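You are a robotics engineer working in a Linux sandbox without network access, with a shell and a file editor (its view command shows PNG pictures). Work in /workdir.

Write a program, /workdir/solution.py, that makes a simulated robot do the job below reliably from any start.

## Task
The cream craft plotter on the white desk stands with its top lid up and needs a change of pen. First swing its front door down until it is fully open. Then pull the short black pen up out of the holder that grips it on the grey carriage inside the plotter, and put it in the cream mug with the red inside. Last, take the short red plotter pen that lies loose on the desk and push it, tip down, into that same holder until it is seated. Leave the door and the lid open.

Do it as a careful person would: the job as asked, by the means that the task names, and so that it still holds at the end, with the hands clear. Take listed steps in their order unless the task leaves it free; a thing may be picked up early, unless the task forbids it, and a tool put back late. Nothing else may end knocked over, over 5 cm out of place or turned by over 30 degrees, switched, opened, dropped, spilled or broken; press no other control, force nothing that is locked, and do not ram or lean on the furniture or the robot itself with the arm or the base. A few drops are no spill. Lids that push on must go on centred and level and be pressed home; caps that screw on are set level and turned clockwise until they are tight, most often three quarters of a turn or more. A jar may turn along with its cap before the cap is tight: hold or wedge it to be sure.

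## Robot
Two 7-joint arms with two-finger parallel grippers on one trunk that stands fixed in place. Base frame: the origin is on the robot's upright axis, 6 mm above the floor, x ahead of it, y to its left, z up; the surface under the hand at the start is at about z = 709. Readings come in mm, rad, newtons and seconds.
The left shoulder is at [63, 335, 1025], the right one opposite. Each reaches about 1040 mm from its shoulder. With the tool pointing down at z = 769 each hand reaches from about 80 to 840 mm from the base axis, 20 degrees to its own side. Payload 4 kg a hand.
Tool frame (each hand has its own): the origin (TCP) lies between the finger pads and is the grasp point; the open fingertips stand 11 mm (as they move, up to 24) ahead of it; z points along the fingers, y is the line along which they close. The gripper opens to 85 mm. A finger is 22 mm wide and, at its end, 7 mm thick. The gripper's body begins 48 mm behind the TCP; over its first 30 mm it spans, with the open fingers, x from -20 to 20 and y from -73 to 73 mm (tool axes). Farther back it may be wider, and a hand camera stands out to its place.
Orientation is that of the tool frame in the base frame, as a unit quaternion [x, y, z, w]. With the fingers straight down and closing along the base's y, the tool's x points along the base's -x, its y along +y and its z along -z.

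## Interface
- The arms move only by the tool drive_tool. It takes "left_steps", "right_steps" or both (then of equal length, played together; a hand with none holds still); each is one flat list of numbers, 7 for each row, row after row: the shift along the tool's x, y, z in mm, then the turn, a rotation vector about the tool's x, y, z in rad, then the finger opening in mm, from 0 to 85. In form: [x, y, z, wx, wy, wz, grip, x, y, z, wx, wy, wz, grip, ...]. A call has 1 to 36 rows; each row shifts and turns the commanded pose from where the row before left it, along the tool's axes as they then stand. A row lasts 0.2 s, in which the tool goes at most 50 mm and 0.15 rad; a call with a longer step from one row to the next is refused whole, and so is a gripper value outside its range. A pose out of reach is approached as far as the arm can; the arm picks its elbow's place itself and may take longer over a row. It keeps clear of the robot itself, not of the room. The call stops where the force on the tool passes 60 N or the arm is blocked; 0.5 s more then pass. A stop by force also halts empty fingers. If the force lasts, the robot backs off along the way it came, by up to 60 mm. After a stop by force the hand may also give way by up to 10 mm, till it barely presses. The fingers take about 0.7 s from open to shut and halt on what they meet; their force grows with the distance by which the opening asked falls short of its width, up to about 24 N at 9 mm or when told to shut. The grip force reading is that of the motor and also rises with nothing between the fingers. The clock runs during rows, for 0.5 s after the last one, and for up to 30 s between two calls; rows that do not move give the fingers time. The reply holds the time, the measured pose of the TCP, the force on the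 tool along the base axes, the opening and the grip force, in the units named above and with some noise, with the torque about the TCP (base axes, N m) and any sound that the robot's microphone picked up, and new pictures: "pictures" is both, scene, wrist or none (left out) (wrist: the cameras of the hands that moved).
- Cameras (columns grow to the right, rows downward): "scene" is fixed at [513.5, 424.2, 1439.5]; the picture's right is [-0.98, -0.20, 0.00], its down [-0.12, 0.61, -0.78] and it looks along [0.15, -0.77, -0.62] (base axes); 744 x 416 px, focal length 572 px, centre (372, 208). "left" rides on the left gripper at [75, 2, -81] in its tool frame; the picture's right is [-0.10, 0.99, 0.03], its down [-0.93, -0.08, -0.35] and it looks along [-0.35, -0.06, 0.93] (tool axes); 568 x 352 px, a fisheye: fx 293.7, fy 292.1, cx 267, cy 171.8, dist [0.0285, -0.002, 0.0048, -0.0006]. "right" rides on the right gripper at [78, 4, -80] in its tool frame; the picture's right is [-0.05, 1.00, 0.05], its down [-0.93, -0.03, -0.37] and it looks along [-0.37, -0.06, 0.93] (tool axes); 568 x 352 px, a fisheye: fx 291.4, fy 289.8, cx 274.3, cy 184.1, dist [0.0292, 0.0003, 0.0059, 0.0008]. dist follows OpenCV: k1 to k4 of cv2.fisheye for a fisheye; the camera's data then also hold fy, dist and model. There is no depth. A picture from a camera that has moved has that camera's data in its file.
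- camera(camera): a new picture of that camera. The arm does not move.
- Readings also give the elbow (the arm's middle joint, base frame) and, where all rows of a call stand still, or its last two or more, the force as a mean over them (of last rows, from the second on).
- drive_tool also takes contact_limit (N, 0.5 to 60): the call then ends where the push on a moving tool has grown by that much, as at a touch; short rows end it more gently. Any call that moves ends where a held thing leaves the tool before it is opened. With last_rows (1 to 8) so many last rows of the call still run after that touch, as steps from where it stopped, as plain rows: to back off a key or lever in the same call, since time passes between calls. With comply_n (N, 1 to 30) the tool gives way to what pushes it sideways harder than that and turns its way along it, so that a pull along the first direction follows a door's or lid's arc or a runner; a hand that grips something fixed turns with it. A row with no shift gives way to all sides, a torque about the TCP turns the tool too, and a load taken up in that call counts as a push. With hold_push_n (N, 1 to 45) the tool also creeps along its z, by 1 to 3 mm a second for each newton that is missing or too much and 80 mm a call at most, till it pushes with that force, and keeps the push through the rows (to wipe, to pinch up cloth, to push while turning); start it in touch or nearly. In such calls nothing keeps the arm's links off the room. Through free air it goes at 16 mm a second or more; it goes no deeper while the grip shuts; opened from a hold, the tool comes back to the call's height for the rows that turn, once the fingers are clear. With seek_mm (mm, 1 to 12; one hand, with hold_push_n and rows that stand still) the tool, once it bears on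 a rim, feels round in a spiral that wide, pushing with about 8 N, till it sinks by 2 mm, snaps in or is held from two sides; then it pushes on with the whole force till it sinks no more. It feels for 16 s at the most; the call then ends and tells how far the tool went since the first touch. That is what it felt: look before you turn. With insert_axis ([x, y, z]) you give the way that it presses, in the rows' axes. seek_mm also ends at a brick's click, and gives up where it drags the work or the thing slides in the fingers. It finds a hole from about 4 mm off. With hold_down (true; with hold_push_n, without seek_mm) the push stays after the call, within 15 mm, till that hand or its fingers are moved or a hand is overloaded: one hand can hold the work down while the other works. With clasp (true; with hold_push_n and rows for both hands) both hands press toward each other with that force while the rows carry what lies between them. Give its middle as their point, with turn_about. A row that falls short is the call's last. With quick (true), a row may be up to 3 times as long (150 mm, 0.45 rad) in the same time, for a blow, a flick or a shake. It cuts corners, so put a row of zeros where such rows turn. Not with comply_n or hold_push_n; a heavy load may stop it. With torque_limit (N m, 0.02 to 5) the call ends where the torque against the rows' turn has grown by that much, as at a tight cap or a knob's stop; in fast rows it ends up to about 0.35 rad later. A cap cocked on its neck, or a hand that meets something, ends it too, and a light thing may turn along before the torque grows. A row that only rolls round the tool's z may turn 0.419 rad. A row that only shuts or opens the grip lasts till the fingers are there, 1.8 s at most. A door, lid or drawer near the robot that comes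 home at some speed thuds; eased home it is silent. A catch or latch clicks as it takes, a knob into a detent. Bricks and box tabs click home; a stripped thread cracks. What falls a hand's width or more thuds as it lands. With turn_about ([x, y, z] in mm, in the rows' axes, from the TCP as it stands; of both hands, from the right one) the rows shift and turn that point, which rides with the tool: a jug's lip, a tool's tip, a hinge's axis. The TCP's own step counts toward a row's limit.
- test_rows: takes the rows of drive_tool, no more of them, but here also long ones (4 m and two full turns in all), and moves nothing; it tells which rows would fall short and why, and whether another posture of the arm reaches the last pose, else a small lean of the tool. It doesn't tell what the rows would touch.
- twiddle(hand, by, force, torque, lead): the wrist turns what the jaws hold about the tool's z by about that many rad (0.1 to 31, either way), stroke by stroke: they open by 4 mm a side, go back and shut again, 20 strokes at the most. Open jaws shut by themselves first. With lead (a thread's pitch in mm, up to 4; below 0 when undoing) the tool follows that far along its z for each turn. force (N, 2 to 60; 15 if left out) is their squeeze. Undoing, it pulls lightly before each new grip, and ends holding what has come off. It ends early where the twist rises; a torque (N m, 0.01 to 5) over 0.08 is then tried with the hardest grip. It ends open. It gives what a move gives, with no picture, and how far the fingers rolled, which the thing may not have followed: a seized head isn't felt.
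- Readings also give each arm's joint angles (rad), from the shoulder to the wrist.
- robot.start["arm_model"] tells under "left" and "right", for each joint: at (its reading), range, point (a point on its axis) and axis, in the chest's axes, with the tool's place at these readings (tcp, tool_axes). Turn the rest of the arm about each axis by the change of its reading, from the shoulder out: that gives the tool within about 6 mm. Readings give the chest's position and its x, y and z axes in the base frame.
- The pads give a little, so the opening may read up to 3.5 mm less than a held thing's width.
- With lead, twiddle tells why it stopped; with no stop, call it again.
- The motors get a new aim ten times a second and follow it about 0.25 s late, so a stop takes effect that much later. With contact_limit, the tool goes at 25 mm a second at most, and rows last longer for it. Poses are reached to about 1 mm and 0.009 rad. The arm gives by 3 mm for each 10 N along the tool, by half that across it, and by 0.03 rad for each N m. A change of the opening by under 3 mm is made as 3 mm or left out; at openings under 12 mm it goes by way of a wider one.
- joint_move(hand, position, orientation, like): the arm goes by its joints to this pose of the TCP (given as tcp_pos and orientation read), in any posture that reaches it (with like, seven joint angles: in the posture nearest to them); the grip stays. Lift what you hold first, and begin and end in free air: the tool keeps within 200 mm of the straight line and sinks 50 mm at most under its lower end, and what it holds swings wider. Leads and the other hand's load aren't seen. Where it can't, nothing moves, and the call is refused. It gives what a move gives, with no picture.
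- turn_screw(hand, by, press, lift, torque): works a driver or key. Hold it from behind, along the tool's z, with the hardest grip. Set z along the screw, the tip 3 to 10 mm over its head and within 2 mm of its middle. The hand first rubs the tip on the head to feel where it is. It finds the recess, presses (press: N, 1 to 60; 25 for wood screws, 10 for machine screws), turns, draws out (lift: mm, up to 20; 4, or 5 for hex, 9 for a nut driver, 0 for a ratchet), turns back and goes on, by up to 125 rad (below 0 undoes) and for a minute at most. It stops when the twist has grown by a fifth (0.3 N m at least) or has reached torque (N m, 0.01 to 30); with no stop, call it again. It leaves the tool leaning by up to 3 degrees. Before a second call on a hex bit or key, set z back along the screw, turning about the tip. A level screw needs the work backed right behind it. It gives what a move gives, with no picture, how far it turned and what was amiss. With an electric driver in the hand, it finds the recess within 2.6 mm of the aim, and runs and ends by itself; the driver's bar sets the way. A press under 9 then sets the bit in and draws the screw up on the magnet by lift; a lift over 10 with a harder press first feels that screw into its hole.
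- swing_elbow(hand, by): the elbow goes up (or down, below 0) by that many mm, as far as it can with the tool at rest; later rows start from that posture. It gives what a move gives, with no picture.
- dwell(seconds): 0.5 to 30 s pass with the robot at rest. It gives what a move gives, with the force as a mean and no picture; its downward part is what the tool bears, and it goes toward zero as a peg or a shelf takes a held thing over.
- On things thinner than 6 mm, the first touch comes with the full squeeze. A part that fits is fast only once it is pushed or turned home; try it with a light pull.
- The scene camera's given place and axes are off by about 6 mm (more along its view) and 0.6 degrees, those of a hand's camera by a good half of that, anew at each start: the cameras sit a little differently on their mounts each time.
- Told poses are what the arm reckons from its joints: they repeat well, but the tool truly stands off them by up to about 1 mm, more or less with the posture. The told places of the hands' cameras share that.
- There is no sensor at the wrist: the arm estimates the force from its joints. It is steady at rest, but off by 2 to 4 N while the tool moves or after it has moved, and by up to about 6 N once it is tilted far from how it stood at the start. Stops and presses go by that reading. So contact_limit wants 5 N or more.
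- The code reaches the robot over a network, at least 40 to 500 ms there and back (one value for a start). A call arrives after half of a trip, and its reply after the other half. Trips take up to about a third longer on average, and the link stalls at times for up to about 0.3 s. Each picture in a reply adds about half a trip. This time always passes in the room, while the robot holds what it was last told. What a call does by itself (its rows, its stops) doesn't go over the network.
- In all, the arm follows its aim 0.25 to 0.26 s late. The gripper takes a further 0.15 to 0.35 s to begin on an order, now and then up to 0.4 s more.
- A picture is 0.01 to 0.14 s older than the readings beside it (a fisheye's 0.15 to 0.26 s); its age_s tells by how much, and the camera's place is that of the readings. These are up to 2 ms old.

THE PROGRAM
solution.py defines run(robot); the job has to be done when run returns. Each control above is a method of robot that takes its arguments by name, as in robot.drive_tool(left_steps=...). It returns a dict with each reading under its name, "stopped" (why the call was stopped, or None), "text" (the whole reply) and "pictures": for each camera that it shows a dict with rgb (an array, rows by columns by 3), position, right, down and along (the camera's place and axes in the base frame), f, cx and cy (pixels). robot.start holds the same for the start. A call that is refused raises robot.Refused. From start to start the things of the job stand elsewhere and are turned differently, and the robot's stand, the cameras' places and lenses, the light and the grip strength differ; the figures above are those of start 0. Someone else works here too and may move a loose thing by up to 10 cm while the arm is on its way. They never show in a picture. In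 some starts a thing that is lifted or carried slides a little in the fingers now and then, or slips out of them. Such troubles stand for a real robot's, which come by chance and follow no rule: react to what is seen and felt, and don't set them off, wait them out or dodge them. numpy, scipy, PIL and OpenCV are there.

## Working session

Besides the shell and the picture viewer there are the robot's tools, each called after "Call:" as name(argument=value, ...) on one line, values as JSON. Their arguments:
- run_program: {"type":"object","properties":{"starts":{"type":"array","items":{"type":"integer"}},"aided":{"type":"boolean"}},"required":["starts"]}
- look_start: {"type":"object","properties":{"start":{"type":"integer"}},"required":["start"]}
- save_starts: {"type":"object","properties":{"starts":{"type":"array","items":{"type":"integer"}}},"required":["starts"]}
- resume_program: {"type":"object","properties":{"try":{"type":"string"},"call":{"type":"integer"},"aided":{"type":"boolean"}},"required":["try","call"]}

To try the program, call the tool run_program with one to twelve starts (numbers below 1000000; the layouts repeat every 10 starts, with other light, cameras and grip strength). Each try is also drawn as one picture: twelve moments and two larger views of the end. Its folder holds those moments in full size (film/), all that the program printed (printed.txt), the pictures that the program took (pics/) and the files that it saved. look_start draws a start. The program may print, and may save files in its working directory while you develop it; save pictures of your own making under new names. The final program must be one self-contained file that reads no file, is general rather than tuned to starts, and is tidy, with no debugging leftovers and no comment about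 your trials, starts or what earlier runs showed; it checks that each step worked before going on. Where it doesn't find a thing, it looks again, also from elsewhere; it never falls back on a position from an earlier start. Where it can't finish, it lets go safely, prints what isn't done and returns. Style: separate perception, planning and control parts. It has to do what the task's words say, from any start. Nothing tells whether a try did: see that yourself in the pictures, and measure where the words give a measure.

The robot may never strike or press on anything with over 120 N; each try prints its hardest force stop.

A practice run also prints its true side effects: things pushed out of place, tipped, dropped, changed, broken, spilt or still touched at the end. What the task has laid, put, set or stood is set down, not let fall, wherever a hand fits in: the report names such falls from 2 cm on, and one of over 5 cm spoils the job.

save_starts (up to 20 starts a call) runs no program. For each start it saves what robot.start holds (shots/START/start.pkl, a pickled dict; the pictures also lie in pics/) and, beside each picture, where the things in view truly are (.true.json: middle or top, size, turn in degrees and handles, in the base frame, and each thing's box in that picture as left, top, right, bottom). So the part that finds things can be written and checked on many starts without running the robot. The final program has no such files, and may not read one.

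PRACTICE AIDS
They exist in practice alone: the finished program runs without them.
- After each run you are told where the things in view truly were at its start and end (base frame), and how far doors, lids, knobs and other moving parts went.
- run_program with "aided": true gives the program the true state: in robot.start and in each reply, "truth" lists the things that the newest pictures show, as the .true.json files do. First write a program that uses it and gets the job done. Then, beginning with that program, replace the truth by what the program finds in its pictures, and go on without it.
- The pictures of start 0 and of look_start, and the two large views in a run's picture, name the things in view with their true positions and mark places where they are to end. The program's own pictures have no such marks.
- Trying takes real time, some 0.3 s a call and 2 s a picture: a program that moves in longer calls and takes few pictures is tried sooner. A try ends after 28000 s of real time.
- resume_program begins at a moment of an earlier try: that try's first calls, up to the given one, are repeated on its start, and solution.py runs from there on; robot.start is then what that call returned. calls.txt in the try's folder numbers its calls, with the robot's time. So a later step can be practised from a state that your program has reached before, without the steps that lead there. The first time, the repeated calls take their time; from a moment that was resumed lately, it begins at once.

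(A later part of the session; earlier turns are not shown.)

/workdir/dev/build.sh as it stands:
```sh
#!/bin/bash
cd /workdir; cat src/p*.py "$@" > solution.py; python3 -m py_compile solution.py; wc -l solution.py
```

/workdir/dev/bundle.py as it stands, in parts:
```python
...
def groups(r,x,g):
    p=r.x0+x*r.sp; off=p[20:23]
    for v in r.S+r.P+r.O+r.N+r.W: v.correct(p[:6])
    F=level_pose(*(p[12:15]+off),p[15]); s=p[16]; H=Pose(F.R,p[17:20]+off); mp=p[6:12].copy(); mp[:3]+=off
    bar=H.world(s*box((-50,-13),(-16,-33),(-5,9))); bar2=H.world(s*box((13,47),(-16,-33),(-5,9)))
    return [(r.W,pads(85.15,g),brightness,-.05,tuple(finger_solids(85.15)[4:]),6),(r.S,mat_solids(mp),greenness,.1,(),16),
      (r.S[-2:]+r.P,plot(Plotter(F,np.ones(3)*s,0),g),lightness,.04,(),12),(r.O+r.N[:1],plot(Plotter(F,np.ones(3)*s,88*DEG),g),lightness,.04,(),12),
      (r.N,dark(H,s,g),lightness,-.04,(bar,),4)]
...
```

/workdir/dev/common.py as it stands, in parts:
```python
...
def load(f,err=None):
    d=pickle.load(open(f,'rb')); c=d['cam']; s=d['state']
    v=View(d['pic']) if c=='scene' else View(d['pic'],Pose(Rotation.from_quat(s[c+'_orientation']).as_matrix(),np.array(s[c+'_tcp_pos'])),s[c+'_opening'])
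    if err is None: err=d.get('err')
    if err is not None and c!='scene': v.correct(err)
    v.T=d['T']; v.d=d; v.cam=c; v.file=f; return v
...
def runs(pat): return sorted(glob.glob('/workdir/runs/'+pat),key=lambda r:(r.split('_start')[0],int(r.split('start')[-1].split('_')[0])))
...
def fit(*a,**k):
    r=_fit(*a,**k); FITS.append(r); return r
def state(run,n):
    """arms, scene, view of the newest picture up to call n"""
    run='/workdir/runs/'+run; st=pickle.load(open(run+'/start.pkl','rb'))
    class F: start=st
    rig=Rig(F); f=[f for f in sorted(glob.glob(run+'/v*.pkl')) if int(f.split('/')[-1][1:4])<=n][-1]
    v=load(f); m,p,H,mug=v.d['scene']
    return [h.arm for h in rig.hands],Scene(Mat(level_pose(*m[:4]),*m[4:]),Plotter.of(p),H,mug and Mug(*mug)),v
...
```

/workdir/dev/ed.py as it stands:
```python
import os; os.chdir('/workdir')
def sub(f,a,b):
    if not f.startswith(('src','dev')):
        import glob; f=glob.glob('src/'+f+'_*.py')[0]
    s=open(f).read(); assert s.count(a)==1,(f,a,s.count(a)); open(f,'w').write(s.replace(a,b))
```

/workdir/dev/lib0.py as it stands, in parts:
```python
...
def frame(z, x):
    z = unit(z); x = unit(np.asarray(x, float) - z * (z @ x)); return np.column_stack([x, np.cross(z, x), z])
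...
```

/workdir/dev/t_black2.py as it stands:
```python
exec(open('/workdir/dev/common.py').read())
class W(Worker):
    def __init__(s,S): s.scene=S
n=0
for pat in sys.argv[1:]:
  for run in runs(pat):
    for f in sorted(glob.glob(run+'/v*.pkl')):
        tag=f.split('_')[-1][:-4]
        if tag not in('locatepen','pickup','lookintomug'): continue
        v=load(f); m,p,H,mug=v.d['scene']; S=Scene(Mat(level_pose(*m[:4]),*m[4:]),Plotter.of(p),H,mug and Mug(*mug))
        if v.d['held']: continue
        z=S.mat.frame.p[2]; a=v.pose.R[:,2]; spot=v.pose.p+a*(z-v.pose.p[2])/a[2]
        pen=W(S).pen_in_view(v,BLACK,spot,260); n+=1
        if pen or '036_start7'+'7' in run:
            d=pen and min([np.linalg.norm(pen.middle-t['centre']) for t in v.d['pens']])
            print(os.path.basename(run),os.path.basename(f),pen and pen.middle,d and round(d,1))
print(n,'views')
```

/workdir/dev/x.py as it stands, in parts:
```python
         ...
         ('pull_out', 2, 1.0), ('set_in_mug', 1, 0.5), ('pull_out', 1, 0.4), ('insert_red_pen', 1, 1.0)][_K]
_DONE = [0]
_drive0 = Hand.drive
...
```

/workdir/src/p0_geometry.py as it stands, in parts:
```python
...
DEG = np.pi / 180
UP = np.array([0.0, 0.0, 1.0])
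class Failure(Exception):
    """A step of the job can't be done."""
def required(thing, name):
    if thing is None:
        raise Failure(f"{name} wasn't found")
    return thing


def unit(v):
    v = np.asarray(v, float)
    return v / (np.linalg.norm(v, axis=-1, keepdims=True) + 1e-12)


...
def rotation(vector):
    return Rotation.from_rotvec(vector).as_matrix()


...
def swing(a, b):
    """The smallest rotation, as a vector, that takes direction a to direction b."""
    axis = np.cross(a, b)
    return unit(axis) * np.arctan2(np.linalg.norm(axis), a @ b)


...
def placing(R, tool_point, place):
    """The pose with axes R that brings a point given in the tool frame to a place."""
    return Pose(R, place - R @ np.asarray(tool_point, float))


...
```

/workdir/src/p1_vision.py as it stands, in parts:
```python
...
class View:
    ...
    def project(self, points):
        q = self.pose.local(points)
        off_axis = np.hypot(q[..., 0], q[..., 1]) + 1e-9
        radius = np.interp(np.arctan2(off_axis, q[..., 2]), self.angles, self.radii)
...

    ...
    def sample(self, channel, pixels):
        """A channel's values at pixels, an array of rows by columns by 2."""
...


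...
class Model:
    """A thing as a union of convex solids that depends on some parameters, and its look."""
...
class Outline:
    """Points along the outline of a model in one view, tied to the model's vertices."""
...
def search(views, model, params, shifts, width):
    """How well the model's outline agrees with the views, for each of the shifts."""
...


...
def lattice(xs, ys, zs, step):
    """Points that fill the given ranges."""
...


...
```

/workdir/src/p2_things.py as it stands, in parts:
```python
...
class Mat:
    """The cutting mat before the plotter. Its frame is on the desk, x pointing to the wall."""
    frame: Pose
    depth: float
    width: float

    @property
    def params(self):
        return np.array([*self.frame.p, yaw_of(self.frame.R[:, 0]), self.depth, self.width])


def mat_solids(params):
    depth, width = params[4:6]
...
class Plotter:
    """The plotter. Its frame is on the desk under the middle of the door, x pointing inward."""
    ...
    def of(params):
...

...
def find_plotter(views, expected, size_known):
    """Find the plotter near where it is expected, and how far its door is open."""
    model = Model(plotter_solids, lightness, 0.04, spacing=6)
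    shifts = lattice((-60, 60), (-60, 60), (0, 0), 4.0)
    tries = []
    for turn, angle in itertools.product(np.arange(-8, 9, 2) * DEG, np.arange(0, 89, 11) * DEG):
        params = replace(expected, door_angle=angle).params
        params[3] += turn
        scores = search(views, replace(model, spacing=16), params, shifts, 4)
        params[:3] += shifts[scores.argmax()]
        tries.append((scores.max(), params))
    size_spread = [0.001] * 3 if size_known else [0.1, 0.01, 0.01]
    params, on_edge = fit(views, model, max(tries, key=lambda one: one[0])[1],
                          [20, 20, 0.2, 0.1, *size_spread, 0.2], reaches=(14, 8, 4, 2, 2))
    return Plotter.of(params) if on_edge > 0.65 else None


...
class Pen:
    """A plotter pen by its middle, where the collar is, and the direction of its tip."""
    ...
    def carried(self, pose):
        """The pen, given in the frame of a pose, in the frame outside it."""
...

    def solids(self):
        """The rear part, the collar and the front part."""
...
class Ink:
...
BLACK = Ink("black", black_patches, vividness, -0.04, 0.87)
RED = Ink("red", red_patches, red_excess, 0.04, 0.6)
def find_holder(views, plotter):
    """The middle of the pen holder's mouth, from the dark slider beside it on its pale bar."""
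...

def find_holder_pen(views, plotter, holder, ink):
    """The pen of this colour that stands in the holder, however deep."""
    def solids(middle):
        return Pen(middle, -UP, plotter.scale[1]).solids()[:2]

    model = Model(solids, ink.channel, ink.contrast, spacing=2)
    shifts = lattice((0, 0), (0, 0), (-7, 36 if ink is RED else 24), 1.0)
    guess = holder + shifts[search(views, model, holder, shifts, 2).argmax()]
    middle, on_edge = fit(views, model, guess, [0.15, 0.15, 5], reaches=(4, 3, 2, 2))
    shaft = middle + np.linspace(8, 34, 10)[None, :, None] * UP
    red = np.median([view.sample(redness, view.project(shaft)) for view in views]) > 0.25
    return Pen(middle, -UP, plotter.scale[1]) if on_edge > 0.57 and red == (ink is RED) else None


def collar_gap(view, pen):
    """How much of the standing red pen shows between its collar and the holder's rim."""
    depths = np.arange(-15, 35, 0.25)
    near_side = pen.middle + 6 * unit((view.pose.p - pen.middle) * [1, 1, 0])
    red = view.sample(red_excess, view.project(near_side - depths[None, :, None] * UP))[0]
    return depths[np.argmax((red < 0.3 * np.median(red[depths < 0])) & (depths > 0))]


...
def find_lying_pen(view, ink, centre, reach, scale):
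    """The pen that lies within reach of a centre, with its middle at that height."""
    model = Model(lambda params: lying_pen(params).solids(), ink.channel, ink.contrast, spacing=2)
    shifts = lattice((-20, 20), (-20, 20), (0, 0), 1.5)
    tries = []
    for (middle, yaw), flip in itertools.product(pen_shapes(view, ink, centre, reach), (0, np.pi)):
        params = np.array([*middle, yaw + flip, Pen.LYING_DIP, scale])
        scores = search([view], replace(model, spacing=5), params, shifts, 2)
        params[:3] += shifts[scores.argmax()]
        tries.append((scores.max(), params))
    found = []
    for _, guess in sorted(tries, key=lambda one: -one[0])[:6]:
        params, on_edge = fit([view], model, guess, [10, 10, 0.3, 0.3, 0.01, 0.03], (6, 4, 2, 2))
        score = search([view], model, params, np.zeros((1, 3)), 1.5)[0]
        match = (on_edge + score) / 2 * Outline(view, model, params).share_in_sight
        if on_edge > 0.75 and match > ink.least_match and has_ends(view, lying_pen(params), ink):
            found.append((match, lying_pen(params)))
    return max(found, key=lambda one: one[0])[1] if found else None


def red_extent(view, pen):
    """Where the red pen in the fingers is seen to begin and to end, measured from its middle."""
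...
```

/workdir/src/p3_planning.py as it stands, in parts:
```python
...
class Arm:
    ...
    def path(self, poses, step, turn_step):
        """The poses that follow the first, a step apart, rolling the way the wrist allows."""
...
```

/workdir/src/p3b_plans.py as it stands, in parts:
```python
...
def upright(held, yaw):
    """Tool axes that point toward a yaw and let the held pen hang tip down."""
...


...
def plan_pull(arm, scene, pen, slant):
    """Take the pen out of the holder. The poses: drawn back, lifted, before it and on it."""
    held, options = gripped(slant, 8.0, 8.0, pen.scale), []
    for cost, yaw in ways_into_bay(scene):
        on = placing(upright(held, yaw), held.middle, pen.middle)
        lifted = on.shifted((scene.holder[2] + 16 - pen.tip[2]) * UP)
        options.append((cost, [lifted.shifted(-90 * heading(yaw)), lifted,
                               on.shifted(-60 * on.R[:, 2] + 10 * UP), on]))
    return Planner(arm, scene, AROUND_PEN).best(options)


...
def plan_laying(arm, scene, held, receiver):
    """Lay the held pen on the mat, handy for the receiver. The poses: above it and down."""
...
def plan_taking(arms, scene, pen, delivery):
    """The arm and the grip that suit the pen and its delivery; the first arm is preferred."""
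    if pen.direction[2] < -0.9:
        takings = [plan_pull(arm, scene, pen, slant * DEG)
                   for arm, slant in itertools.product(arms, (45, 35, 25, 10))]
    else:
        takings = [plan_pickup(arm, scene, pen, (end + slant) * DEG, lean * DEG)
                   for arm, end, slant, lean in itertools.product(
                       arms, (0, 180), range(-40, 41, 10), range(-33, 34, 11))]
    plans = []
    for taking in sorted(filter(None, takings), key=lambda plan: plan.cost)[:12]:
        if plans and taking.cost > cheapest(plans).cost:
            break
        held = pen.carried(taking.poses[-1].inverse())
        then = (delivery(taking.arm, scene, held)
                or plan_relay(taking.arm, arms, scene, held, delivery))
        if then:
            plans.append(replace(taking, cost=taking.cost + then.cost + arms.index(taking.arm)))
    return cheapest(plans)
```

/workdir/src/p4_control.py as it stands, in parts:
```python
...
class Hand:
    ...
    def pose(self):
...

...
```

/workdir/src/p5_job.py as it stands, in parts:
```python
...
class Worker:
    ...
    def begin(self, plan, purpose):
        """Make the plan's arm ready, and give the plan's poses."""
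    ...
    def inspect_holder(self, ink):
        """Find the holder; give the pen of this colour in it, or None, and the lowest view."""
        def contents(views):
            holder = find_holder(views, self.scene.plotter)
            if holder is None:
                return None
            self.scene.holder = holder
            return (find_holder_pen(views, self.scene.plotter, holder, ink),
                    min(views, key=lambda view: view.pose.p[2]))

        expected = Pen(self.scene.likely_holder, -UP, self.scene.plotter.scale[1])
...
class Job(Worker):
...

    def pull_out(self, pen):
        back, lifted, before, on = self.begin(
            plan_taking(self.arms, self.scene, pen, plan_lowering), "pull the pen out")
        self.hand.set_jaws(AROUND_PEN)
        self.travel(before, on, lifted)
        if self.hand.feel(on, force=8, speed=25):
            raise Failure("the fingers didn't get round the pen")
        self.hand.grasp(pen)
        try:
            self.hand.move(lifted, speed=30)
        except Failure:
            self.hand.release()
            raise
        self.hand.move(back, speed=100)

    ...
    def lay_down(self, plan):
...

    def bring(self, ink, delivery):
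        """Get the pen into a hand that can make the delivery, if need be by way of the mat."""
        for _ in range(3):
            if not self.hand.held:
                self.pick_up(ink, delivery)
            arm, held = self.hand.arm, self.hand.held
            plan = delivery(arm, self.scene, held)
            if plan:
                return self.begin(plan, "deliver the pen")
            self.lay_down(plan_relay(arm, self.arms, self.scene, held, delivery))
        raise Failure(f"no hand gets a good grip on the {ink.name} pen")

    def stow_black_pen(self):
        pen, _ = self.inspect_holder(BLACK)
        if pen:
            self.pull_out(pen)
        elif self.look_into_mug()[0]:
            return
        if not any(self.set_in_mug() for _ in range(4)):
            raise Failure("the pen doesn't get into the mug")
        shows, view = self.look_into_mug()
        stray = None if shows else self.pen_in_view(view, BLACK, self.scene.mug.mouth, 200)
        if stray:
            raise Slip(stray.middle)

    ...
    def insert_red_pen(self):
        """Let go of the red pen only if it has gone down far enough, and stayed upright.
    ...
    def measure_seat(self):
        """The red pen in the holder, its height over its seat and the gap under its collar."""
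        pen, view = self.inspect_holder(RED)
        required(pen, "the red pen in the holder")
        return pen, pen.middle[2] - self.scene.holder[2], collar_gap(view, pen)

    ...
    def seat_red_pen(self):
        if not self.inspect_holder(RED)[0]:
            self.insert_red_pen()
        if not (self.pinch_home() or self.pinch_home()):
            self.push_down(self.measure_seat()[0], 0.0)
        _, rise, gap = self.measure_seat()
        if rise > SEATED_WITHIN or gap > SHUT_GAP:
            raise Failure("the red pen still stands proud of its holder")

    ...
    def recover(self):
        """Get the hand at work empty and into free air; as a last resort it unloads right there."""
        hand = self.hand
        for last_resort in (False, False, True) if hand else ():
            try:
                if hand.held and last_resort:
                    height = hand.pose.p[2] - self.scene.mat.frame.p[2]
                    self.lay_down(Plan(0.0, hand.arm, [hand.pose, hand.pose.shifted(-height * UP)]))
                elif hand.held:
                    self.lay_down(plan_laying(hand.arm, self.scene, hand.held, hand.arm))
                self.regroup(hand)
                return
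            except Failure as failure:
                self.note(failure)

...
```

```bash
cd /workdir && python3 - <<'EOF'
exec(open('/workdir/dev/ed.py').read())
sub('p2','''        params[:3] += shifts[scores.argmax()]
        tries.append((scores.max(), params))
    found = []
''','''        params[:3] += shifts[scores.argmax()]
        tries.append((scores.max() * Outline(view, model, params).share_in_sight, params))
    found = []
''')
sub('p2','''key=lambda one: -one[0])[:6]:''','''key=lambda one: -one[0])[:8]:''')
sub('p2','''def collar_gap(view, pen):''','''def find_leaning_pen(views, plotter, holder, ink):
    """The pen of this colour that has little more than its tip in the holder, and leans aside."""
    def leaning(params):
        up = unit(np.append(params[:2], 1))
        return Pen(holder + params[2] * up, -up, plotter.scale[1])

    model = Model(lambda params: leaning(params).solids()[:2], ink.channel, ink.contrast, spacing=2)
    guess = max(lattice((-6, 6), (-6, 6), (4, 7), 1.0) * [0.08, 0.08, 4.5],
                key=lambda params: search(views, model, params, np.zeros((1, 3)), 3)[0])
    params, on_edge = fit(views, model, guess, [0.1, 0.1, 5], reaches=(6, 4, 2, 2))
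    pen = leaning(params)
    return pen if on_edge > 0.7 and is_red(views, pen) == (ink is RED) else None


def collar_gap(view, pen):''')
sub('p2','''    shaft = middle + np.linspace(8, 34, 10)[None, :, None] * UP
    red = np.median([view.sample(redness, view.project(shaft)) for view in views]) > 0.25
    return Pen(middle, -UP, plotter.scale[1]) if on_edge > 0.57 and red == (ink is RED) else None
''','''    pen = Pen(middle, -UP, plotter.scale[1])
    return pen if on_edge > 0.57 and is_red(views, pen) == (ink is RED) else None
''')
sub('p2','''def find_holder_pen(views, plotter, holder, ink):''','''def is_red(views, pen):
    shaft = pen.middle - np.linspace(8, 34, 10)[None, :, None] * pen.direction
    return np.median([view.sample(redness, view.project(shaft)) for view in views]) > 0.25


def find_holder_pen(views, plotter, holder, ink):''')
EOF
cat > dev/t_lean.py <<'EOF'
exec(open('/workdir/dev/common.py').read())
for pat in sys.argv[2:]:
  for run in runs(pat):
    fs=sorted(glob.glob(run+'/v*.pkl')); groups=[list(g) for k,g in itertools.groupby(fs,key=lambda f:f.split('_')[-1]) if k=='inspectholder.pkl']
    for g in groups[1:1+int(sys.argv[1])]:
        V=[load(f) for f in g[:3]]; m,p,H,mug=V[-1].d['scene']; P=Plotter.of(p); H=find_holder(V,P)
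        if H is None: print('no holder'); continue
        out=[]
        for ink in (BLACK,RED):
            t=time.process_time(); pen=find_leaning_pen(V,P,H,ink); out+=[ink.name,pen is not None,FITS[-1][0],round(FITS[-1][1],2)]
        tr=[(np.round(np.array(t_['centre'])-H,1),t_['tilt']) for t_ in V[-1].d['pens'] if np.linalg.norm(t_['centre']-H)<60]
        print(os.path.basename(run),*out,'%.1fs'%(time.process_time()-t),tr,flush=True)
EOF
(python3 dev/t_lean.py 4 '037_start51' > /tmp/a.txt &  python3 dev/t_lean.py 1 '035*' > /tmp/b.txt; wait); cat /tmp/a.txt /tmp/b.txt
```

```text
037_start51 black True [ 0.06 -0.4  24.02] 0.7 red False [ 0.   -0.   32.03] 0.05 4.1s [(array([ 0.8, -8. , 24.2]), 17)]
037_start51 black True [ 0.07 -0.41 23.92] 0.75 red False [ 0.02 -0.01 32.36] 0.05 4.1s [(array([ 0.8, -8. , 24.2]), 17)]
037_start51 black True [ 0.07 -0.41 23.89] 0.71 red False [ 0.01 -0.03 29.97] 0.06 4.1s [(array([ 1. , -8. , 23.8]), 17)]
037_start51 black True [ 0.02 -0.34 25.06] 0.78 red False [ 0.15 -0.02 27.07] 0.08 4.1s [(array([ 0.1, -7.5, 24.4]), 17)]
035_start70 black False [ 0.4  -0.34 31.11] 0.42 red False [-0.27  0.06 30.57] 0.06 4.1s []
035_start71 black False [ 0.52 -0.27 30.28] 0.38 red False [-0.18  0.16 26.66] 0.02 4.1s []
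035_start72 black False [ 0.5   0.08 30.19] 0.44 red False [-0.3  -0.07 33.27] 0.04 4.2s []
035_start73 black False [ 0.46 -0.12 32.49] 0.44 red False [ 0.41  0.09 27.24] 0.0 4.2s []
035_start74 black False [ 0.39 -0.27 29.45] 0.44 red False [-0.3   0.07 32.04] 0.07 4.6s []
035_start75 black False [ 0.5  -0.31 31.65] 0.45 red False [-0.5   0.41 17.51] 0.0 4.2s []
035_start76 black False [ 0.28  0.25 32.61] 0.49 red False [-0.55 -0.2  16.28] 0.19 4.5s []
035_start77 black False [ 0.43 -0.25 30.75] 0.43 red False [-0.04  0.25 29.22] 0.16 4.3s []
035_start78 black False [ 0.52 -0.15 30.58] 0.35 red False [-0.3  -0.09 28.48] 0.02 4.5s []
035_start79 black False [-0.5  -0.06 28.47] 0.34 red False [-0.32  0.32 17.8 ] 0.0 4.2s []
035_start80 black False [ 0.35 -0.14 31.18] 0.44 red False [ 0.09  0.44 18.19] 0.04 4.2s []
035_start81 black False [ 0.51 -0.41 30.91] 0.42 red False [-0.32  0.03 26.5 ] 0.01 4.3s []
```

```bash
cd /workdir && grep -n -A8 "^def swing" src/p0*.py && python3 - <<'EOF'
exec(open('/workdir/dev/ed.py').read())
sub('p2','lattice((-6, 6), (-6, 6), (4, 7), 1.0) * [0.08, 0.08, 4.5]','lattice((-5, 5), (-5, 5), (3, 5), 1.0) * [0.09, 0.09, 6]')
sub('p2','on_edge > 0.7 and is_red','on_edge > 0.6 and is_red')
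sub('p2','''    @property
    def lying_frame(self):''','''    @property
    def is_upright(self):
        return self.direction[2] < -np.cos(2 * DEG)

    @property
    def lying_frame(self):''')
sub('p3b','''        on = placing(upright(held, yaw), held.middle, pen.middle)
        lifted =''','''        R = rotation(swing(-UP, pen.direction)) @ upright(held, yaw)
        on = placing(R, held.middle, pen.middle)
        lifted =''')
sub('p3b','if pen.direction[2] < -0.9:','if pen.direction[2] < -0.5:')
sub('p5','''            return (find_holder_pen(views, self.scene.plotter, holder, ink),
                    min(views, key=lambda view: view.pose.p[2]))
''','''            pen = (find_holder_pen(views, self.scene.plotter, holder, ink)
                   or find_leaning_pen(views, self.scene.plotter, holder, ink))
            return pen, min(views, key=lambda view: view.pose.p[2])
''')
sub('p5','''    def pull_out(self, pen):
        back, lifted, before, on = self.begin(
            plan_taking(self.arms, self.scene, pen, plan_lowering), "pull the pen out")''','''    def pull_out(self, pen, delivery):
        back, lifted, before, on = self.begin(
            plan_taking(self.arms, self.scene, pen, delivery), "pull the pen out")''')
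sub('p5','''            self.pull_out(pen)
''','''            self.pull_out(pen, plan_lowering)
''')
sub('p5','''    def bring(self, ink, delivery):''','''    def put_aside(self):
        self.lay_down(plan_laying(self.hand.arm, self.scene, self.hand.held, self.hand.arm))

    def bring(self, ink, delivery):''')
sub('p5','''                    self.lay_down(plan_laying(hand.arm, self.scene, hand.held, hand.arm))
''','''                    self.put_aside()
''')
sub('p5','''        required(pen, "the red pen in the holder")
''','''        if not (pen and pen.is_upright):
            raise Failure("the red pen doesn't stand upright in the holder")
''')
sub('p5','''        if not self.inspect_holder(RED)[0]:
            self.insert_red_pen()
''','''        pen, _ = self.inspect_holder(RED)
        if not (pen and pen.is_upright):
            if pen:
                self.pull_out(pen, plan_insertion)
                self.put_aside()
            self.insert_red_pen()
''')
EOF
cat > dev/t_reg.py <<'EOF'
exec(open('/workdir/dev/common.py').read())
sys.path.insert(0,'/workdir/dev'); import good_033 as G
n=0;worst=0
for pat in sys.argv[1:]:
  for run in runs(pat):
    for f in sorted(glob.glob(run+'/v*.pkl')):
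        tag=f.split('_')[-1][:-4]
        if tag not in('locatepen','pickup','insertredpen'): continue
        v=load(f); m,p,H,mug=v.d['scene']; P=Plotter.of(p)
        if v.d['held']:
            pen=Pen(*v.d['held']).carried(v.tool); assert np.all(red_extent(v,pen)==G.red_extent(v,pen)),f; continue
        t=max([t for t in v.d['pens'] if np.linalg.norm((t['centre']-mug[0])[:2])>50] or [None],key=lambda t:t and t['tilt'])
        if t is None: continue
        c=np.array([*t['centre'][:2],P.frame.p[2]+8.3*P.scale[1]]); lm,r=(0.4,70) if tag=='pickup' else (0.6,260)
        a=find_lying_pen(v,replace(RED,least_match=lm),c,r,P.scale[1]); b=G.find_lying_pen(v,replace(G.RED,least_match=lm),c,r,P.scale[1]); n+=1
        if a is None or b is None: print(f,a,b)
        else: worst=max(worst,np.linalg.norm(a.tip-b.tip))
print(n,worst)
EOF
cat > dev/t_drop.py <<'EOF'
exec(open('/workdir/dev/common.py').read())
arms,S,v=state('037_start51',97)
for t in (10,18,25):
  for a in range(0,360,45):
    up=S.plotter.frame.R@np.array([np.sin(t*DEG)*np.cos(a*DEG),np.sin(t*DEG)*np.sin(a*DEG),np.cos(t*DEG)])
    pen=Pen(S.holder+(17+t*0.4)*up,-up,S.plotter.scale[1])
    print(t,a,*[(lambda p:p and round(p.cost,1))(plan_taking(arms,S,pen,d)) for d in (plan_lowering,plan_insertion)],end=' | ')
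  print()
EOF
(python3 dev/t_reg.py '035*' '036*' > /tmp/a.txt 2>&1 &  (python3 dev/t_lean.py 4 '037_start51'; python3 dev/t_drop.py; python3 dev/t_black2.py '037_start6*' '035*') > /tmp/b.txt 2>&1; wait); cat /tmp/a.txt /tmp/b.txt
```

```text
61:def swing(a, b):
62-    """The smallest rotation, as a vector, that takes direction a to direction b."""
63-    axis = np.cross(a, b)
64-    return unit(axis) * np.arctan2(np.linalg.norm(axis), a @ b)
65-
66-
67-def axes(z, x):
68-    """Right-handed axes with the given z, and with x as near as can be to the given x."""
69-    z = unit(z)
/workdir/runs/036_start76/v117_locatepen.pkl None None
/workdir/runs/036_start76/v151_locatepen.pkl None None
/workdir/runs/036_start76/v155_locatepen.pkl None None
/workdir/runs/036_start76/v162_locatepen.pkl None None
/workdir/runs/036_start76/v167_locatepen.pkl None None
/workdir/runs/036_start76/v174_locatepen.pkl None None
/workdir/runs/036_start76/v208_locatepen.pkl None None
/workdir/runs/036_start76/v211_locatepen.pkl None None
/workdir/runs/036_start76/v218_locatepen.pkl None None
/workdir/runs/036_start76/v223_locatepen.pkl None None
/workdir/runs/036_start76/v230_locatepen.pkl None None
/workdir/runs/036_start76/v268_locatepen.pkl None None
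/workdir/runs/036_start76/v272_locatepen.pkl None None
/workdir/runs/036_start76/v279_locatepen.pkl None None
/workdir/runs/036_start76/v284_locatepen.pkl None None
/workdir/runs/036_start76/v291_locatepen.pkl None None
/workdir/runs/036_start76/v325_locatepen.pkl None None
/workdir/runs/036_start76/v328_locatepen.pkl None None
/workdir/runs/036_start76/v336_locatepen.pkl None None
/workdir/runs/036_start76/v341_locatepen.pkl None None
/workdir/runs/036_start76/v347_locatepen.pkl None None
/workdir/runs/036_start76/v381_locatepen.pkl None None
/workdir/runs/036_start76/v385_locatepen.pkl None None
/workdir/runs/036_start76/v393_locatepen.pkl None None
/workdir/runs/036_start76/v398_locatepen.pkl None None
/workdir/runs/036_start76/v405_locatepen.pkl None None
/workdir/runs/036_start76/v440_locatepen.pkl None None
/workdir/runs/036_start76/v444_locatepen.pkl None None
/workdir/runs/036_start76/v452_locatepen.pkl None None
/workdir/runs/036_start76/v456_locatepen.pkl None None
/workdir/runs/036_start76/v462_locatepen.pkl None None
/workdir/runs/036_start77/v099_locatepen.pkl None None
/workdir/runs/036_start77/v103_pickup.pkl None None
/workdir/runs/036_start77/v134_locatepen.pkl None None
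/workdir/runs/036_start77/v147_pickup.pkl None None
/workdir/runs/036_start77/v176_locatepen.pkl None None
/workdir/runs/036_start77/v180_pickup.pkl None None
/workdir/runs/036_start77/v208_locatepen.pkl None None
/workdir/runs/036_start77/v221_pickup.pkl None None
/workdir/runs/036_start77/v250_locatepen.pkl None None
/workdir/runs/036_start77/v264_pickup.pkl None None
/workdir/runs/036_start77/v294_locatepen.pkl None None
/workdir/runs/036_start77/v298_pickup.pkl None None
/workdir/runs/036_start77/v325_locatepen.pkl None None
/workdir/runs/036_start77/v329_pickup.pkl None None
129 0
037_start51 black True [ 0.06 -0.4  24.5 ] 0.71 red False [-0.01 -0.   32.1 ] 0.06 2.3s [(array([ 0.8, -8. , 24.2]), 17)]
037_start51 black True [ 0.06 -0.41 24.03] 0.74 red False [ 0.08 -0.02 28.91] 0.06 2.3s [(array([ 0.8, -8. , 24.2]), 17)]
037_start51 black True [ 0.07 -0.4  24.03] 0.7 red False [-0.35  0.47 24.69] 0.08 2.3s [(array([ 1. , -8. , 23.8]), 17)]
037_start51 black True [ 0.05 -0.38 24.23] 0.73 red False [ 0.09 -0.02 29.76] 0.06 2.3s [(array([ 0.1, -7.5, 24.4]), 17)]
10 0 0.7 0.4 | 10 45 0.6 0.4 | 10 90 0.5 0.4 | 10 135 0.5 0.4 | 10 180 0.5 0.4 | 10 225 0.5 0.4 | 10 270 0.6 0.4 | 10 315 0.7 0.4 | 
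18 0 1.9 0.4 | 18 45 0.7 0.4 | 18 90 0.5 0.4 | 18 135 0.5 0.4 | 18 180 0.5 0.4 | 18 225 0.7 0.4 | 18 270 0.9 0.6 | 18 315 1.7 0.4 | 
25 0 3.0 0.5 | 25 45 1.0 0.4 | 25 90 0.5 0.4 | 25 135 0.6 0.5 | 25 180 0.6 0.4 | 25 225 0.9 0.6 | 25 270 None None | 25 315 2.6 0.5 | 
037_start60 v110_locatepen.pkl [ 797.16 -144.62  739.44] 2.0
037_start60 v114_pickup.pkl [ 796.39 -144.22  739.44] 1.6
037_start60 v118_pickup.pkl [ 796.39 -143.96  739.44] 1.6
037_start60 v135_locatepen.pkl [639.79 -26.26 717.27] 1.9
037_start60 v149_pickup.pkl [639.23 -26.86 717.27] 1.9
037_start60 v152_pickup.pkl [638.94 -26.9  717.26] 2.0
037_start60 v180_locatepen.pkl [640.35 -27.1  717.38] 2.4
037_start60 v193_pickup.pkl [639.62 -27.88 717.38] 2.6
037_start60 v196_pickup.pkl [638.72 -26.02 717.38] 1.6
037_start61 v098_lookintomug.pkl [ 689.11 -196.46  693.23] 1.3
037_start61 v101_locatepen.pkl [ 690.04 -196.3   693.22] 1.6
037_start61 v120_pickup.pkl [ 690.28 -196.79  693.22] 1.9
037_start61 v123_pickup.pkl [ 689.58 -196.6   693.22] 1.5
037_start61 v149_lookintomug.pkl [ 690.5  -195.6   693.22] 2.0
037_start61 v152_locatepen.pkl [ 689.3  -195.99  693.22] 1.3
037_start61 v157_pickup.pkl [ 690.58 -196.35  693.21] 2.0
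037_start61 v160_pickup.pkl [ 689.33 -196.89  693.21] 1.5
037_start61 v179_locatepen.pkl [603.74  50.66 693.22] 2.0
037_start61 v188_pickup.pkl [602.74  48.67 693.22] 0.9
037_start61 v221_locatepen.pkl [603.43  48.95 693.26] 0.9
037_start61 v226_pickup.pkl [602.84  48.86 693.26] 0.8
037_start61 v229_pickup.pkl [602.34  48.55 693.25] 1.1
037_start68 v094_lookintomug.pkl [812.69  25.15 738.1 ] 2.9
037_start68 v099_locatepen.pkl [812.82  24.29 738.1 ] 2.4
037_start68 v117_pickup.pkl [812.46  23.14 738.1 ] 2.0
037_start68 v121_pickup.pkl [812.25  23.43 738.1 ] 2.0
037_start68 v138_locatepen.pkl [644.58 117.   716.21] 2.1
037_start68 v156_pickup.pkl [643.94 117.89 716.21] 2.6
037_start68 v159_pickup.pkl [644.03 117.83 716.2 ] 2.6
141 views
```

```bash
cd /workdir && python3 - <<'EOF'
s=open('dev/x.py').read()
s=s.replace("_DONE = [0]","if int(_os.getcwd().split('start')[-1]) in (41, 43, 44): _CASE = ('insert_red_pen', 2, 1.0)\n_DONE = [0]",1)
open('dev/x.py','w').write(s)
EOF
dev/build.sh dev/hooks.py dev/x.py
```

```text
2116 solution.py
```

Call:
run_program(starts=[51,77,41,43,44], aided=true)

```text
start 51: the program ran to its end; ended at 345 s after 223 calls; force stops 0; side effects: none; picture: runs/038_start51/film.png
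truly, at the start (base frame, mm): plotter front door middle [802.0, 55.0, 750.0], turned to 0.0 degrees (shut 0.0, open 88.0); plotter pen middle [851.0, -75.0, 752.0], turned -94.0 degrees; heart mug middle [549.0, -197.0, 733.0], turned -5.0 degrees; plotter pen middle [413.0, -311.0, 692.0], turned -13.0 degrees; pen holder top [851.0, -75.0, 712.0], turned -94.0 degrees; headphone cord middle [458.0, -343.0, 687.0]; headphones middle [573.0, -375.0, 698.0], turned -98.0 degrees; birthday coupon middle [352.0, -368.0, 686.0], its own corners [[357.0, -307.0, 685.0], [295.0, -390.0, 686.0], [346.0, -429.0, 685.0], [409.0, -346.0, 685.0]], 100% lying open; glasses case flap middle [366.0, -483.0, 725.0], turned to -0.0 degrees (shut 0.0, open 140.0); headphone jack plug middle [482.0, -426.0, 688.0], turned -99.0 degrees; store flyer middle [328.0, -339.0, 685.0], its own corners [[351.0, -263.0, 685.0], [251.0, -359.0, 685.0], [305.0, -416.0, 685.0], [405.0, -320.0, 685.0]], 100% lying open; receipt middle [330.0, -366.0, 686.0], its own corners [[334.0, -312.0, 686.0], [282.0, -394.0, 685.0], [326.0, -421.0, 685.0], [377.0, -339.0, 685.0]], 100% lying open; candle lid middle [543.0, -547.0, 761.0], turned -156.0 degrees; glasses case middle [368.0, -476.0, 705.0], turned -100.0 degrees; mint box middle [468.0, -504.0, 690.0], turned -66.0 degrees; grid craft mat middle [652.0, 85.0, 686.0], turned -94.0 degrees
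truly, at the end (base frame, mm): plotter front door middle [755.0, 59.0, 705.0], turned to 88.0 degrees (shut 0.0, open 88.0); plotter pen middle [530.0, -194.0, 698.0], turned -136.0 degrees; heart mug middle [549.0, -197.0, 733.0], turned -5.0 degrees; plotter pen middle [852.0, -74.0, 752.0], turned 89.0 degrees; pen holder top [852.0, -75.0, 712.0], turned -94.0 degrees; glasses case flap middle [366.0, -483.0, 725.0], turned to -0.0 degrees (shut 0.0, open 140.0); glasses case middle [368.0, -476.0, 705.0], turned -100.0 degrees; candle lid middle [543.0, -547.0, 761.0], turned -156.0 degrees; receipt middle [330.0, -366.0, 686.0], its own corners [[334.0, -312.0, 686.0], [282.0, -394.0, 685.0], [326.0, -421.0, 685.0], [377.0, -339.0, 685.0]], 100% lying open; birthday coupon middle [351.0, -368.0, 686.0], its own corners [[357.0, -307.0, 685.0], [294.0, -389.0, 686.0], [346.0, -428.0, 685.0], [408.0, -346.0, 685.0]], 100% lying open
truly, parts that move: plotter front door turns from 0 (shut) to 88 (open) degrees: 0 at the start, 0 to 88 on the way, 88 at the end; glasses case flap turns from 0 (shut) to 140 (open) degrees: -0 at the start, -0 to -0 on the way, -0 at the end; tablet cover turns from 0 (shut) to 150 (open) degrees: -0 at the start, -0 to -0 on the way, -0 at the end; plotter power key slides from 0 (shut) to 2 (open) mm: -0 at the start, -0 to -0 on the way, -0 at the end; plotter lid turns from 0 (shut) to 92 (open) degrees: 92 at the start, 92 to 92 on the way, 92 at the end; plotter heart key slides from 0 (shut) to 2 (open) mm: -0 at the start, -0 to -0 on the way, -0 at the end; plotter pen holder slides from 0 (shut) to 8 (open) mm: -0 at the start, -0 to 8.3 on the way, -0 at the end; plotter slider slides from -32 (shut) to 32 (open) mm: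 0 at the start, -1.2 to 3.3 on the way, 1.1 at the end
injected drop ('pull_out', 1, 1.0)
Trouble: the pen slipped out of the fingers.
The pen is changed.

start 77: the program ran to its end; ended at 394 s after 261 calls; force stops 0; side effects: none; picture: runs/038_start77/film.png
truly, at the start (base frame, mm): plotter front door middle [809.0, 187.0, 772.0], turned to 0.0 degrees (shut 0.0, open 88.0); plotter pen middle [883.0, 66.0, 774.0], turned -84.0 degrees; heart mug middle [611.0, -120.0, 756.0], turned 12.0 degrees; plotter pen middle [500.0, -255.0, 713.0], turned 6.0 degrees; pen holder top [883.0, 66.0, 733.0], turned -84.0 degrees; headphone cord middle [549.0, -296.0, 707.0]; birthday coupon middle [433.0, -325.0, 706.0], its own corners [[428.0, -263.0, 705.0], [380.0, -357.0, 706.0], [439.0, -387.0, 705.0], [487.0, -293.0, 705.0]], 100% lying open; store flyer middle [404.0, -299.0, 705.0], its own corners [[413.0, -217.0, 705.0], [330.0, -333.0, 705.0], [395.0, -380.0, 705.0], [478.0, -265.0, 705.0]], 100% lying open; receipt middle [411.0, -325.0, 706.0], its own corners [[404.0, -269.0, 706.0], [367.0, -362.0, 705.0], [417.0, -382.0, 705.0], [454.0, -289.0, 705.0]], 100% lying open; headphones middle [658.0, -288.0, 717.0], turned -88.0 degrees; glasses case flap middle [469.0, -436.0, 744.0], turned to -0.0 degrees (shut 0.0, open 140.0); grid craft mat middle [652.0, 190.0, 706.0], turned -83.0 degrees; headphone jack plug middle [575.0, -387.0, 708.0], turned -104.0 degrees; glasses case middle [469.0, -429.0, 725.0], turned -90.0 degrees; candle lid middle [660.0, -468.0, 782.0], turned -146.0 degrees; mint box middle [575.0, -436.0, 711.0], turned -52.0 degrees
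truly, at the end (base frame, mm): plotter front door middle [761.0, 182.0, 725.0], turned to 88.0 degrees (shut 0.0, open 88.0); plotter pen middle [583.0, -128.0, 719.0], turned 26.0 degrees; heart mug middle [611.0, -120.0, 756.0], turned 12.0 degrees; plotter pen middle [883.0, 68.0, 774.0], turned 18.0 degrees; pen holder top [883.0, 67.0, 733.0], turned -84.0 degrees; glasses case flap middle [469.0, -436.0, 744.0], turned to -0.0 degrees (shut 0.0, open 140.0); envelope middle [338.0, -473.0, 713.0], its own corners [[299.0, -396.0, 713.0], [282.0, -537.0, 713.0], [376.0, -549.0, 713.0], [393.0, -408.0, 713.0]], 100% lying open; padded mailer middle [333.0, -470.0, 709.0]; glasses case middle [469.0, -429.0, 725.0], turned -90.0 degrees; receipt middle [411.0, -325.0, 706.0], its own corners [[404.0, -269.0, 706.0], [367.0, -362.0, 705.0], [417.0, -381.0, 705.0], [454.0, -289.0, 705.0]], 100% lying open; gift tag middle [444.0, -520.0, 705.0], turned -94.0 degrees
truly, parts that move: plotter front door turns from 0 (shut) to 88 (open) degrees: 0 at the start, 0 to 88 on the way, 88 at the end; glasses case flap turns from 0 (shut) to 140 (open) degrees: -0 at the start, -0 to -0 on the way, -0 at the end; tablet cover turns from 0 (shut) to 150 (open) degrees: -0 at the start, -0 to -0 on the way, -0 at the end; plotter power key slides from 0 (shut) to 2 (open) mm: -0 at the start, -0 to -0 on the way, -0 at the end; plotter lid turns from 0 (shut) to 92 (open) degrees: 92 at the start, 92 to 92 on the way, 92 at the end; plotter heart key slides from 0 (shut) to 2 (open) mm: -0 at the start, -0 to -0 on the way, -0 at the end; plotter pen holder slides from 0 (shut) to 9 (open) mm: -0 at the start, -0 to 8.5 on the way, -0 at the end; plotter slider slides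 from -33 (shut) to 33 (open) mm: 0 at the start, -0.5 to 0.8 on the way, 0.8 at the end
injected drop ('set_in_mug', 1, 0.5)
Trouble: the pen slipped out of the fingers.
The pen is changed.

start 41: the program ran to its end; ended at 426 s after 248 calls; force stops 0; side effects: none; picture: runs/038_start41/film.png
truly, at the start (base frame, mm): plotter front door middle [802.0, 55.0, 750.0], turned to 0.0 degrees (shut 0.0, open 88.0); plotter pen middle [851.0, -75.0, 752.0], turned -94.0 degrees; heart mug middle [549.0, -197.0, 733.0], turned -5.0 degrees; plotter pen middle [420.0, -312.0, 692.0], turned -13.0 degrees; pen holder top [851.0, -75.0, 712.0], turned -94.0 degrees; grid craft mat middle [652.0, 85.0, 686.0], turned -94.0 degrees; headphone cord middle [458.0, -343.0, 687.0]; headphones middle [573.0, -375.0, 698.0], turned -98.0 degrees; lamp head middle [841.0, -257.0, 1162.0], turned to 0.0 degrees (shut -20.0, open 35.0); headphone jack plug middle [482.0, -426.0, 688.0], turned -99.0 degrees; birthday coupon middle [352.0, -368.0, 686.0], its own corners [[357.0, -307.0, 685.0], [295.0, -390.0, 686.0], [346.0, -429.0, 685.0], [409.0, -346.0, 685.0]], 100% lying open; store flyer middle [328.0, -339.0, 685.0], its own corners [[351.0, -263.0, 685.0], [251.0, -359.0, 685.0], [305.0, -416.0, 685.0], [405.0, -320.0, 685.0]], 100% lying open; receipt middle [330.0, -366.0, 686.0], its own corners [[334.0, -312.0, 686.0], [282.0, -394.0, 685.0], [326.0, -421.0, 685.0], [377.0, -339.0, 685.0]], 100% lying open; plotter star key middle [812.0, -179.0, 811.0], slid to -0.0 (shut 0.0, open 2.0); glasses case flap middle [366.0, -483.0, 725.0], turned to -0.0 degrees (shut 0.0, open 140.0); candle lid middle [543.0, -547.0, 761.0], turned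 -156.0 degrees
truly, at the end (base frame, mm): plotter front door middle [755.0, 59.0, 705.0], turned to 88.0 degrees (shut 0.0, open 88.0); plotter pen middle [530.0, -193.0, 698.0], turned 27.0 degrees; heart mug middle [549.0, -197.0, 733.0], turned -5.0 degrees; plotter pen middle [822.0, -65.0, 752.0], turned 46.0 degrees; pen holder top [823.0, -66.0, 712.0], turned -94.0 degrees; glasses case flap middle [366.0, -483.0, 725.0], turned to -0.0 degrees (shut 0.0, open 140.0); glasses case middle [368.0, -476.0, 705.0], turned -100.0 degrees; candle lid middle [543.0, -547.0, 761.0], turned -156.0 degrees; receipt middle [330.0, -366.0, 686.0], its own corners [[334.0, -312.0, 686.0], [282.0, -394.0, 685.0], [326.0, -421.0, 685.0], [377.0, -339.0, 685.0]], 100% lying open; birthday coupon middle [357.0, -368.0, 686.0], its own corners [[365.0, -308.0, 685.0], [299.0, -388.0, 686.0], [349.0, -428.0, 685.0], [415.0, -348.0, 685.0]], 100% lying open
truly, parts that move: plotter front door turns from 0 (shut) to 88 (open) degrees: 0 at the start, 0 to 88 on the way, 88 at the end; lamp head turns from -20 (shut) to 35 (open) degrees: 0 at the start, 0 to 0 on the way, 0 at the end; plotter star key slides from 0 (shut) to 2 (open) mm: -0 at the start, -0 to -0 on the way, -0 at the end; glasses case flap turns from 0 (shut) to 140 (open) degrees: -0 at the start, -0 to -0 on the way, -0 at the end; tablet cover turns from 0 (shut) to 150 (open) degrees: -0 at the start, -0 to -0 on the way, -0 at the end; plotter lid turns from 0 (shut) to 92 (open) degrees: 92 at the start, 92 to 92 on the way, 92 at the end; plotter power key slides from 0 (shut) to 2 (open) mm: -0 at the start, -0 to -0 on the way, -0 at the end; plotter heart key slides from 0 (shut) to 2 (open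) mm: -0 at the start, -0 to -0 on the way, -0 at the end
injected drop ('insert_red_pen', 2, 1.0)
Trouble: the red pen has shifted in the fingers.
The pen is changed.

start 43: the program ran to its end; ended at 392 s after 240 calls; force stops 0; side effects: none; picture: runs/038_start43/film.png
truly, at the start (base frame, mm): plotter front door middle [796.0, 108.0, 790.0], turned to 0.0 degrees (shut 0.0, open 88.0); plotter pen middle [863.0, -20.0, 792.0], turned -88.0 degrees; heart mug middle [635.0, -191.0, 768.0], turned -132.0 degrees; plotter pen middle [445.0, -250.0, 730.0], turned 4.0 degrees; pen holder top [863.0, -20.0, 751.0], turned -88.0 degrees
truly, at the end (base frame, mm): plotter front door middle [747.0, 106.0, 743.0], turned to 88.0 degrees (shut 0.0, open 88.0); plotter pen middle [650.0, -172.0, 735.0], turned -111.0 degrees; heart mug middle [635.0, -191.0, 768.0], turned -132.0 degrees; plotter pen middle [877.0, -18.0, 786.0], turned -98.0 degrees; pen holder top [878.0, -19.0, 742.0], turned -88.0 degrees; glasses case flap middle [411.0, -500.0, 761.0], turned to -0.0 degrees (shut 0.0, open 140.0); glasses case middle [412.0, -493.0, 742.0], turned -94.0 degrees; receipt middle [359.0, -385.0, 723.0], its own corners [[357.0, -328.0, 723.0], [313.0, -419.0, 722.0], [362.0, -442.0, 722.0], [405.0, -351.0, 722.0]], 100% lying open; birthday coupon middle [382.0, -386.0, 723.0], its own corners [[381.0, -322.0, 722.0], [326.0, -415.0, 723.0], [384.0, -449.0, 722.0], [439.0, -356.0, 722.0]], 100% lying open; envelope middle [276.0, -529.0, 730.0], its own corners [[242.0, -449.0, 730.0], [216.0, -591.0, 730.0], [310.0, -608.0, 730.0], [336.0, -467.0, 730.0]], 100% lying open; store flyer middle [354.0, -357.0, 722.0], its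 own corners [[369.0, -276.0, 722.0], [277.0, -387.0, 722.0], [340.0, -439.0, 722.0], [431.0, -327.0, 722.0]], 100% lying open; padded mailer middle [271.0, -526.0, 726.0]; gift tag middle [380.0, -584.0, 722.0], turned -98.0 degrees; candle lid middle [602.0, -545.0, 799.0], turned -150.0 degrees; headphone cord middle [501.0, -364.0, 724.0]; headphone jack plug middle [521.0, -458.0, 725.0], turned -108.0 degrees
truly, parts that move: plotter front door turns from 0 (shut) to 88 (open) degrees: 0 at the start, 0 to 88 on the way, 88 at the end; glasses case flap turns from 0 (shut) to 140 (open) degrees: -0 at the start, -0 to -0 on the way, -0 at the end; plotter lid turns from 0 (shut) to 92 (open) degrees: 92 at the start, 92 to 92 on the way, 92 at the end; plotter power key slides from 0 (shut) to 2 (open) mm: -0 at the start, -0 to -0 on the way, -0 at the end; plotter heart key slides from 0 (shut) to 2 (open) mm: -0 at the start, -0 to -0 on the way, -0 at the end; plotter pen holder slides from 0 (shut) to 9 (open) mm: -0 at the start, -0 to 8.6 on the way, 8.4 at the end; plotter slider slides from -34 (shut) to 34 (open) mm: 0 at the start, -0.6 to 15.1 on the way, 15 at the end; plotter star key slides from 0 (shut) to 2 (open) mm: -0 at the start, -0 to -0 on the way, -0 at the end
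injected drop ('insert_red_pen', 2, 1.0)
Trouble: the pen slipped out of the fingers.
The pen is changed.

start 44: the program ran to its end; ended at 428 s after 267 calls; force stops 0; side effects: none; picture: runs/038_start44/film.png
truly, at the start (base frame, mm): plotter front door middle [897.0, 71.0, 776.0], turned to 0.0 degrees (shut 0.0, open 88.0); plotter pen middle [951.0, -61.0, 778.0], turned -93.0 degrees; heart mug middle [725.0, -190.0, 760.0], turned 153.0 degrees; plotter pen middle [519.0, -245.0, 716.0], turned 3.0 degrees; pen holder top [951.0, -61.0, 737.0], turned -93.0 degrees; store flyer middle [419.0, -343.0, 709.0], its own corners [[441.0, -264.0, 709.0], [340.0, -364.0, 709.0], [397.0, -421.0, 709.0], [497.0, -321.0, 709.0]], 100% lying open; birthday coupon middle [444.0, -371.0, 710.0], its own corners [[448.0, -308.0, 709.0], [386.0, -394.0, 710.0], [440.0, -433.0, 709.0], [502.0, -347.0, 709.0]], 100% lying open; headphone cord middle [562.0, -364.0, 710.0]; receipt middle [421.0, -370.0, 709.0], its own corners [[424.0, -314.0, 709.0], [372.0, -399.0, 709.0], [418.0, -427.0, 709.0], [469.0, -342.0, 709.0]], 100% lying open; glasses case flap middle [461.0, -489.0, 750.0], turned to -0.0 degrees (shut 0.0, open 140.0); headphones middle [672.0, -375.0, 722.0], turned -97.0 degrees; headphone jack plug middle [573.0, -458.0, 711.0], turned -113.0 degrees; glasses case middle [462.0, -482.0, 730.0], turned -99.0 degrees; grid craft mat middle [743.0, 98.0, 709.0], turned -93.0 degrees; mint box middle [565.0, -507.0, 714.0], turned -61.0 degrees; candle lid middle [643.0, -552.0, 785.0], turned -155.0 degrees
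truly, at the end (base frame, mm): plotter front door middle [849.0, 73.0, 729.0], turned to 88.0 degrees (shut 0.0, open 88.0); heart mug middle [725.0, -190.0, 760.0], turned 153.0 degrees; plotter pen middle [920.0, -57.0, 778.0], turned -81.0 degrees; pen holder top [921.0, -58.0, 737.0], turned -93.0 degrees; glasses case flap middle [461.0, -489.0, 750.0], turned to -0.0 degrees (shut 0.0, open 140.0); envelope middle [325.0, -504.0, 717.0], its own corners [[299.0, -422.0, 717.0], [260.0, -559.0, 716.0], [351.0, -585.0, 717.0], [390.0, -449.0, 717.0]], 100% lying open; padded mailer middle [321.0, -501.0, 712.0]; glasses case middle [462.0, -482.0, 730.0], turned -99.0 degrees; receipt middle [421.0, -370.0, 709.0], its own corners [[424.0, -314.0, 709.0], [372.0, -399.0, 709.0], [418.0, -427.0, 709.0], [469.0, -342.0, 709.0]], 100% lying open; store flyer middle [419.0, -343.0, 709.0], its own corners [[441.0, -264.0, 709.0], [340.0, -364.0, 709.0], [397.0, -421.0, 709.0], [497.0, -321.0, 709.0]], 100% lying open; birthday coupon middle [444.0, -371.0, 710.0], its own corners [[448.0, -308.0, 709.0], [386.0, -394.0, 710.0], [440.0, -433.0, 709.0], [502.0, -347.0, 709.0]], 100% lying open
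truly, parts that move: plotter front door turns from 0 (shut) to 88 (open) degrees: 0 at the start, 0 to 88 on the way, 88 at the end; glasses case flap turns from 0 (shut) to 140 (open) degrees: -0 at the start, -0 to -0 on the way, -0 at the end; plotter lid turns from 0 (shut) to 92 (open) degrees: 92 at the start, 92 to 92 on the way, 92 at the end; plotter power key slides from 0 (shut) to 2 (open) mm: -0 at the start, -0 to -0 on the way, -0 at the end; plotter pen holder slides from 0 (shut) to 9 (open) mm: -0 at the start, -0 to 8.5 on the way, -0 at the end; plotter heart key slides from 0 (shut) to 2 (open) mm: -0 at the start, -0 to -0 on the way, -0 at the end; plotter slider slides from -33 (shut) to 33 (open) mm: 0 at the start, -33.2 to 0 on the way, -30.3 at the end; plotter star key slides from 0 (shut) to 2 (open) mm: -0 at the start, -0 to -0 on the way, -0 at the end
injected drop ('insert_red_pen', 2, 1.0)
Trouble: the red pen has shifted in the fingers.
The pen is changed.
```

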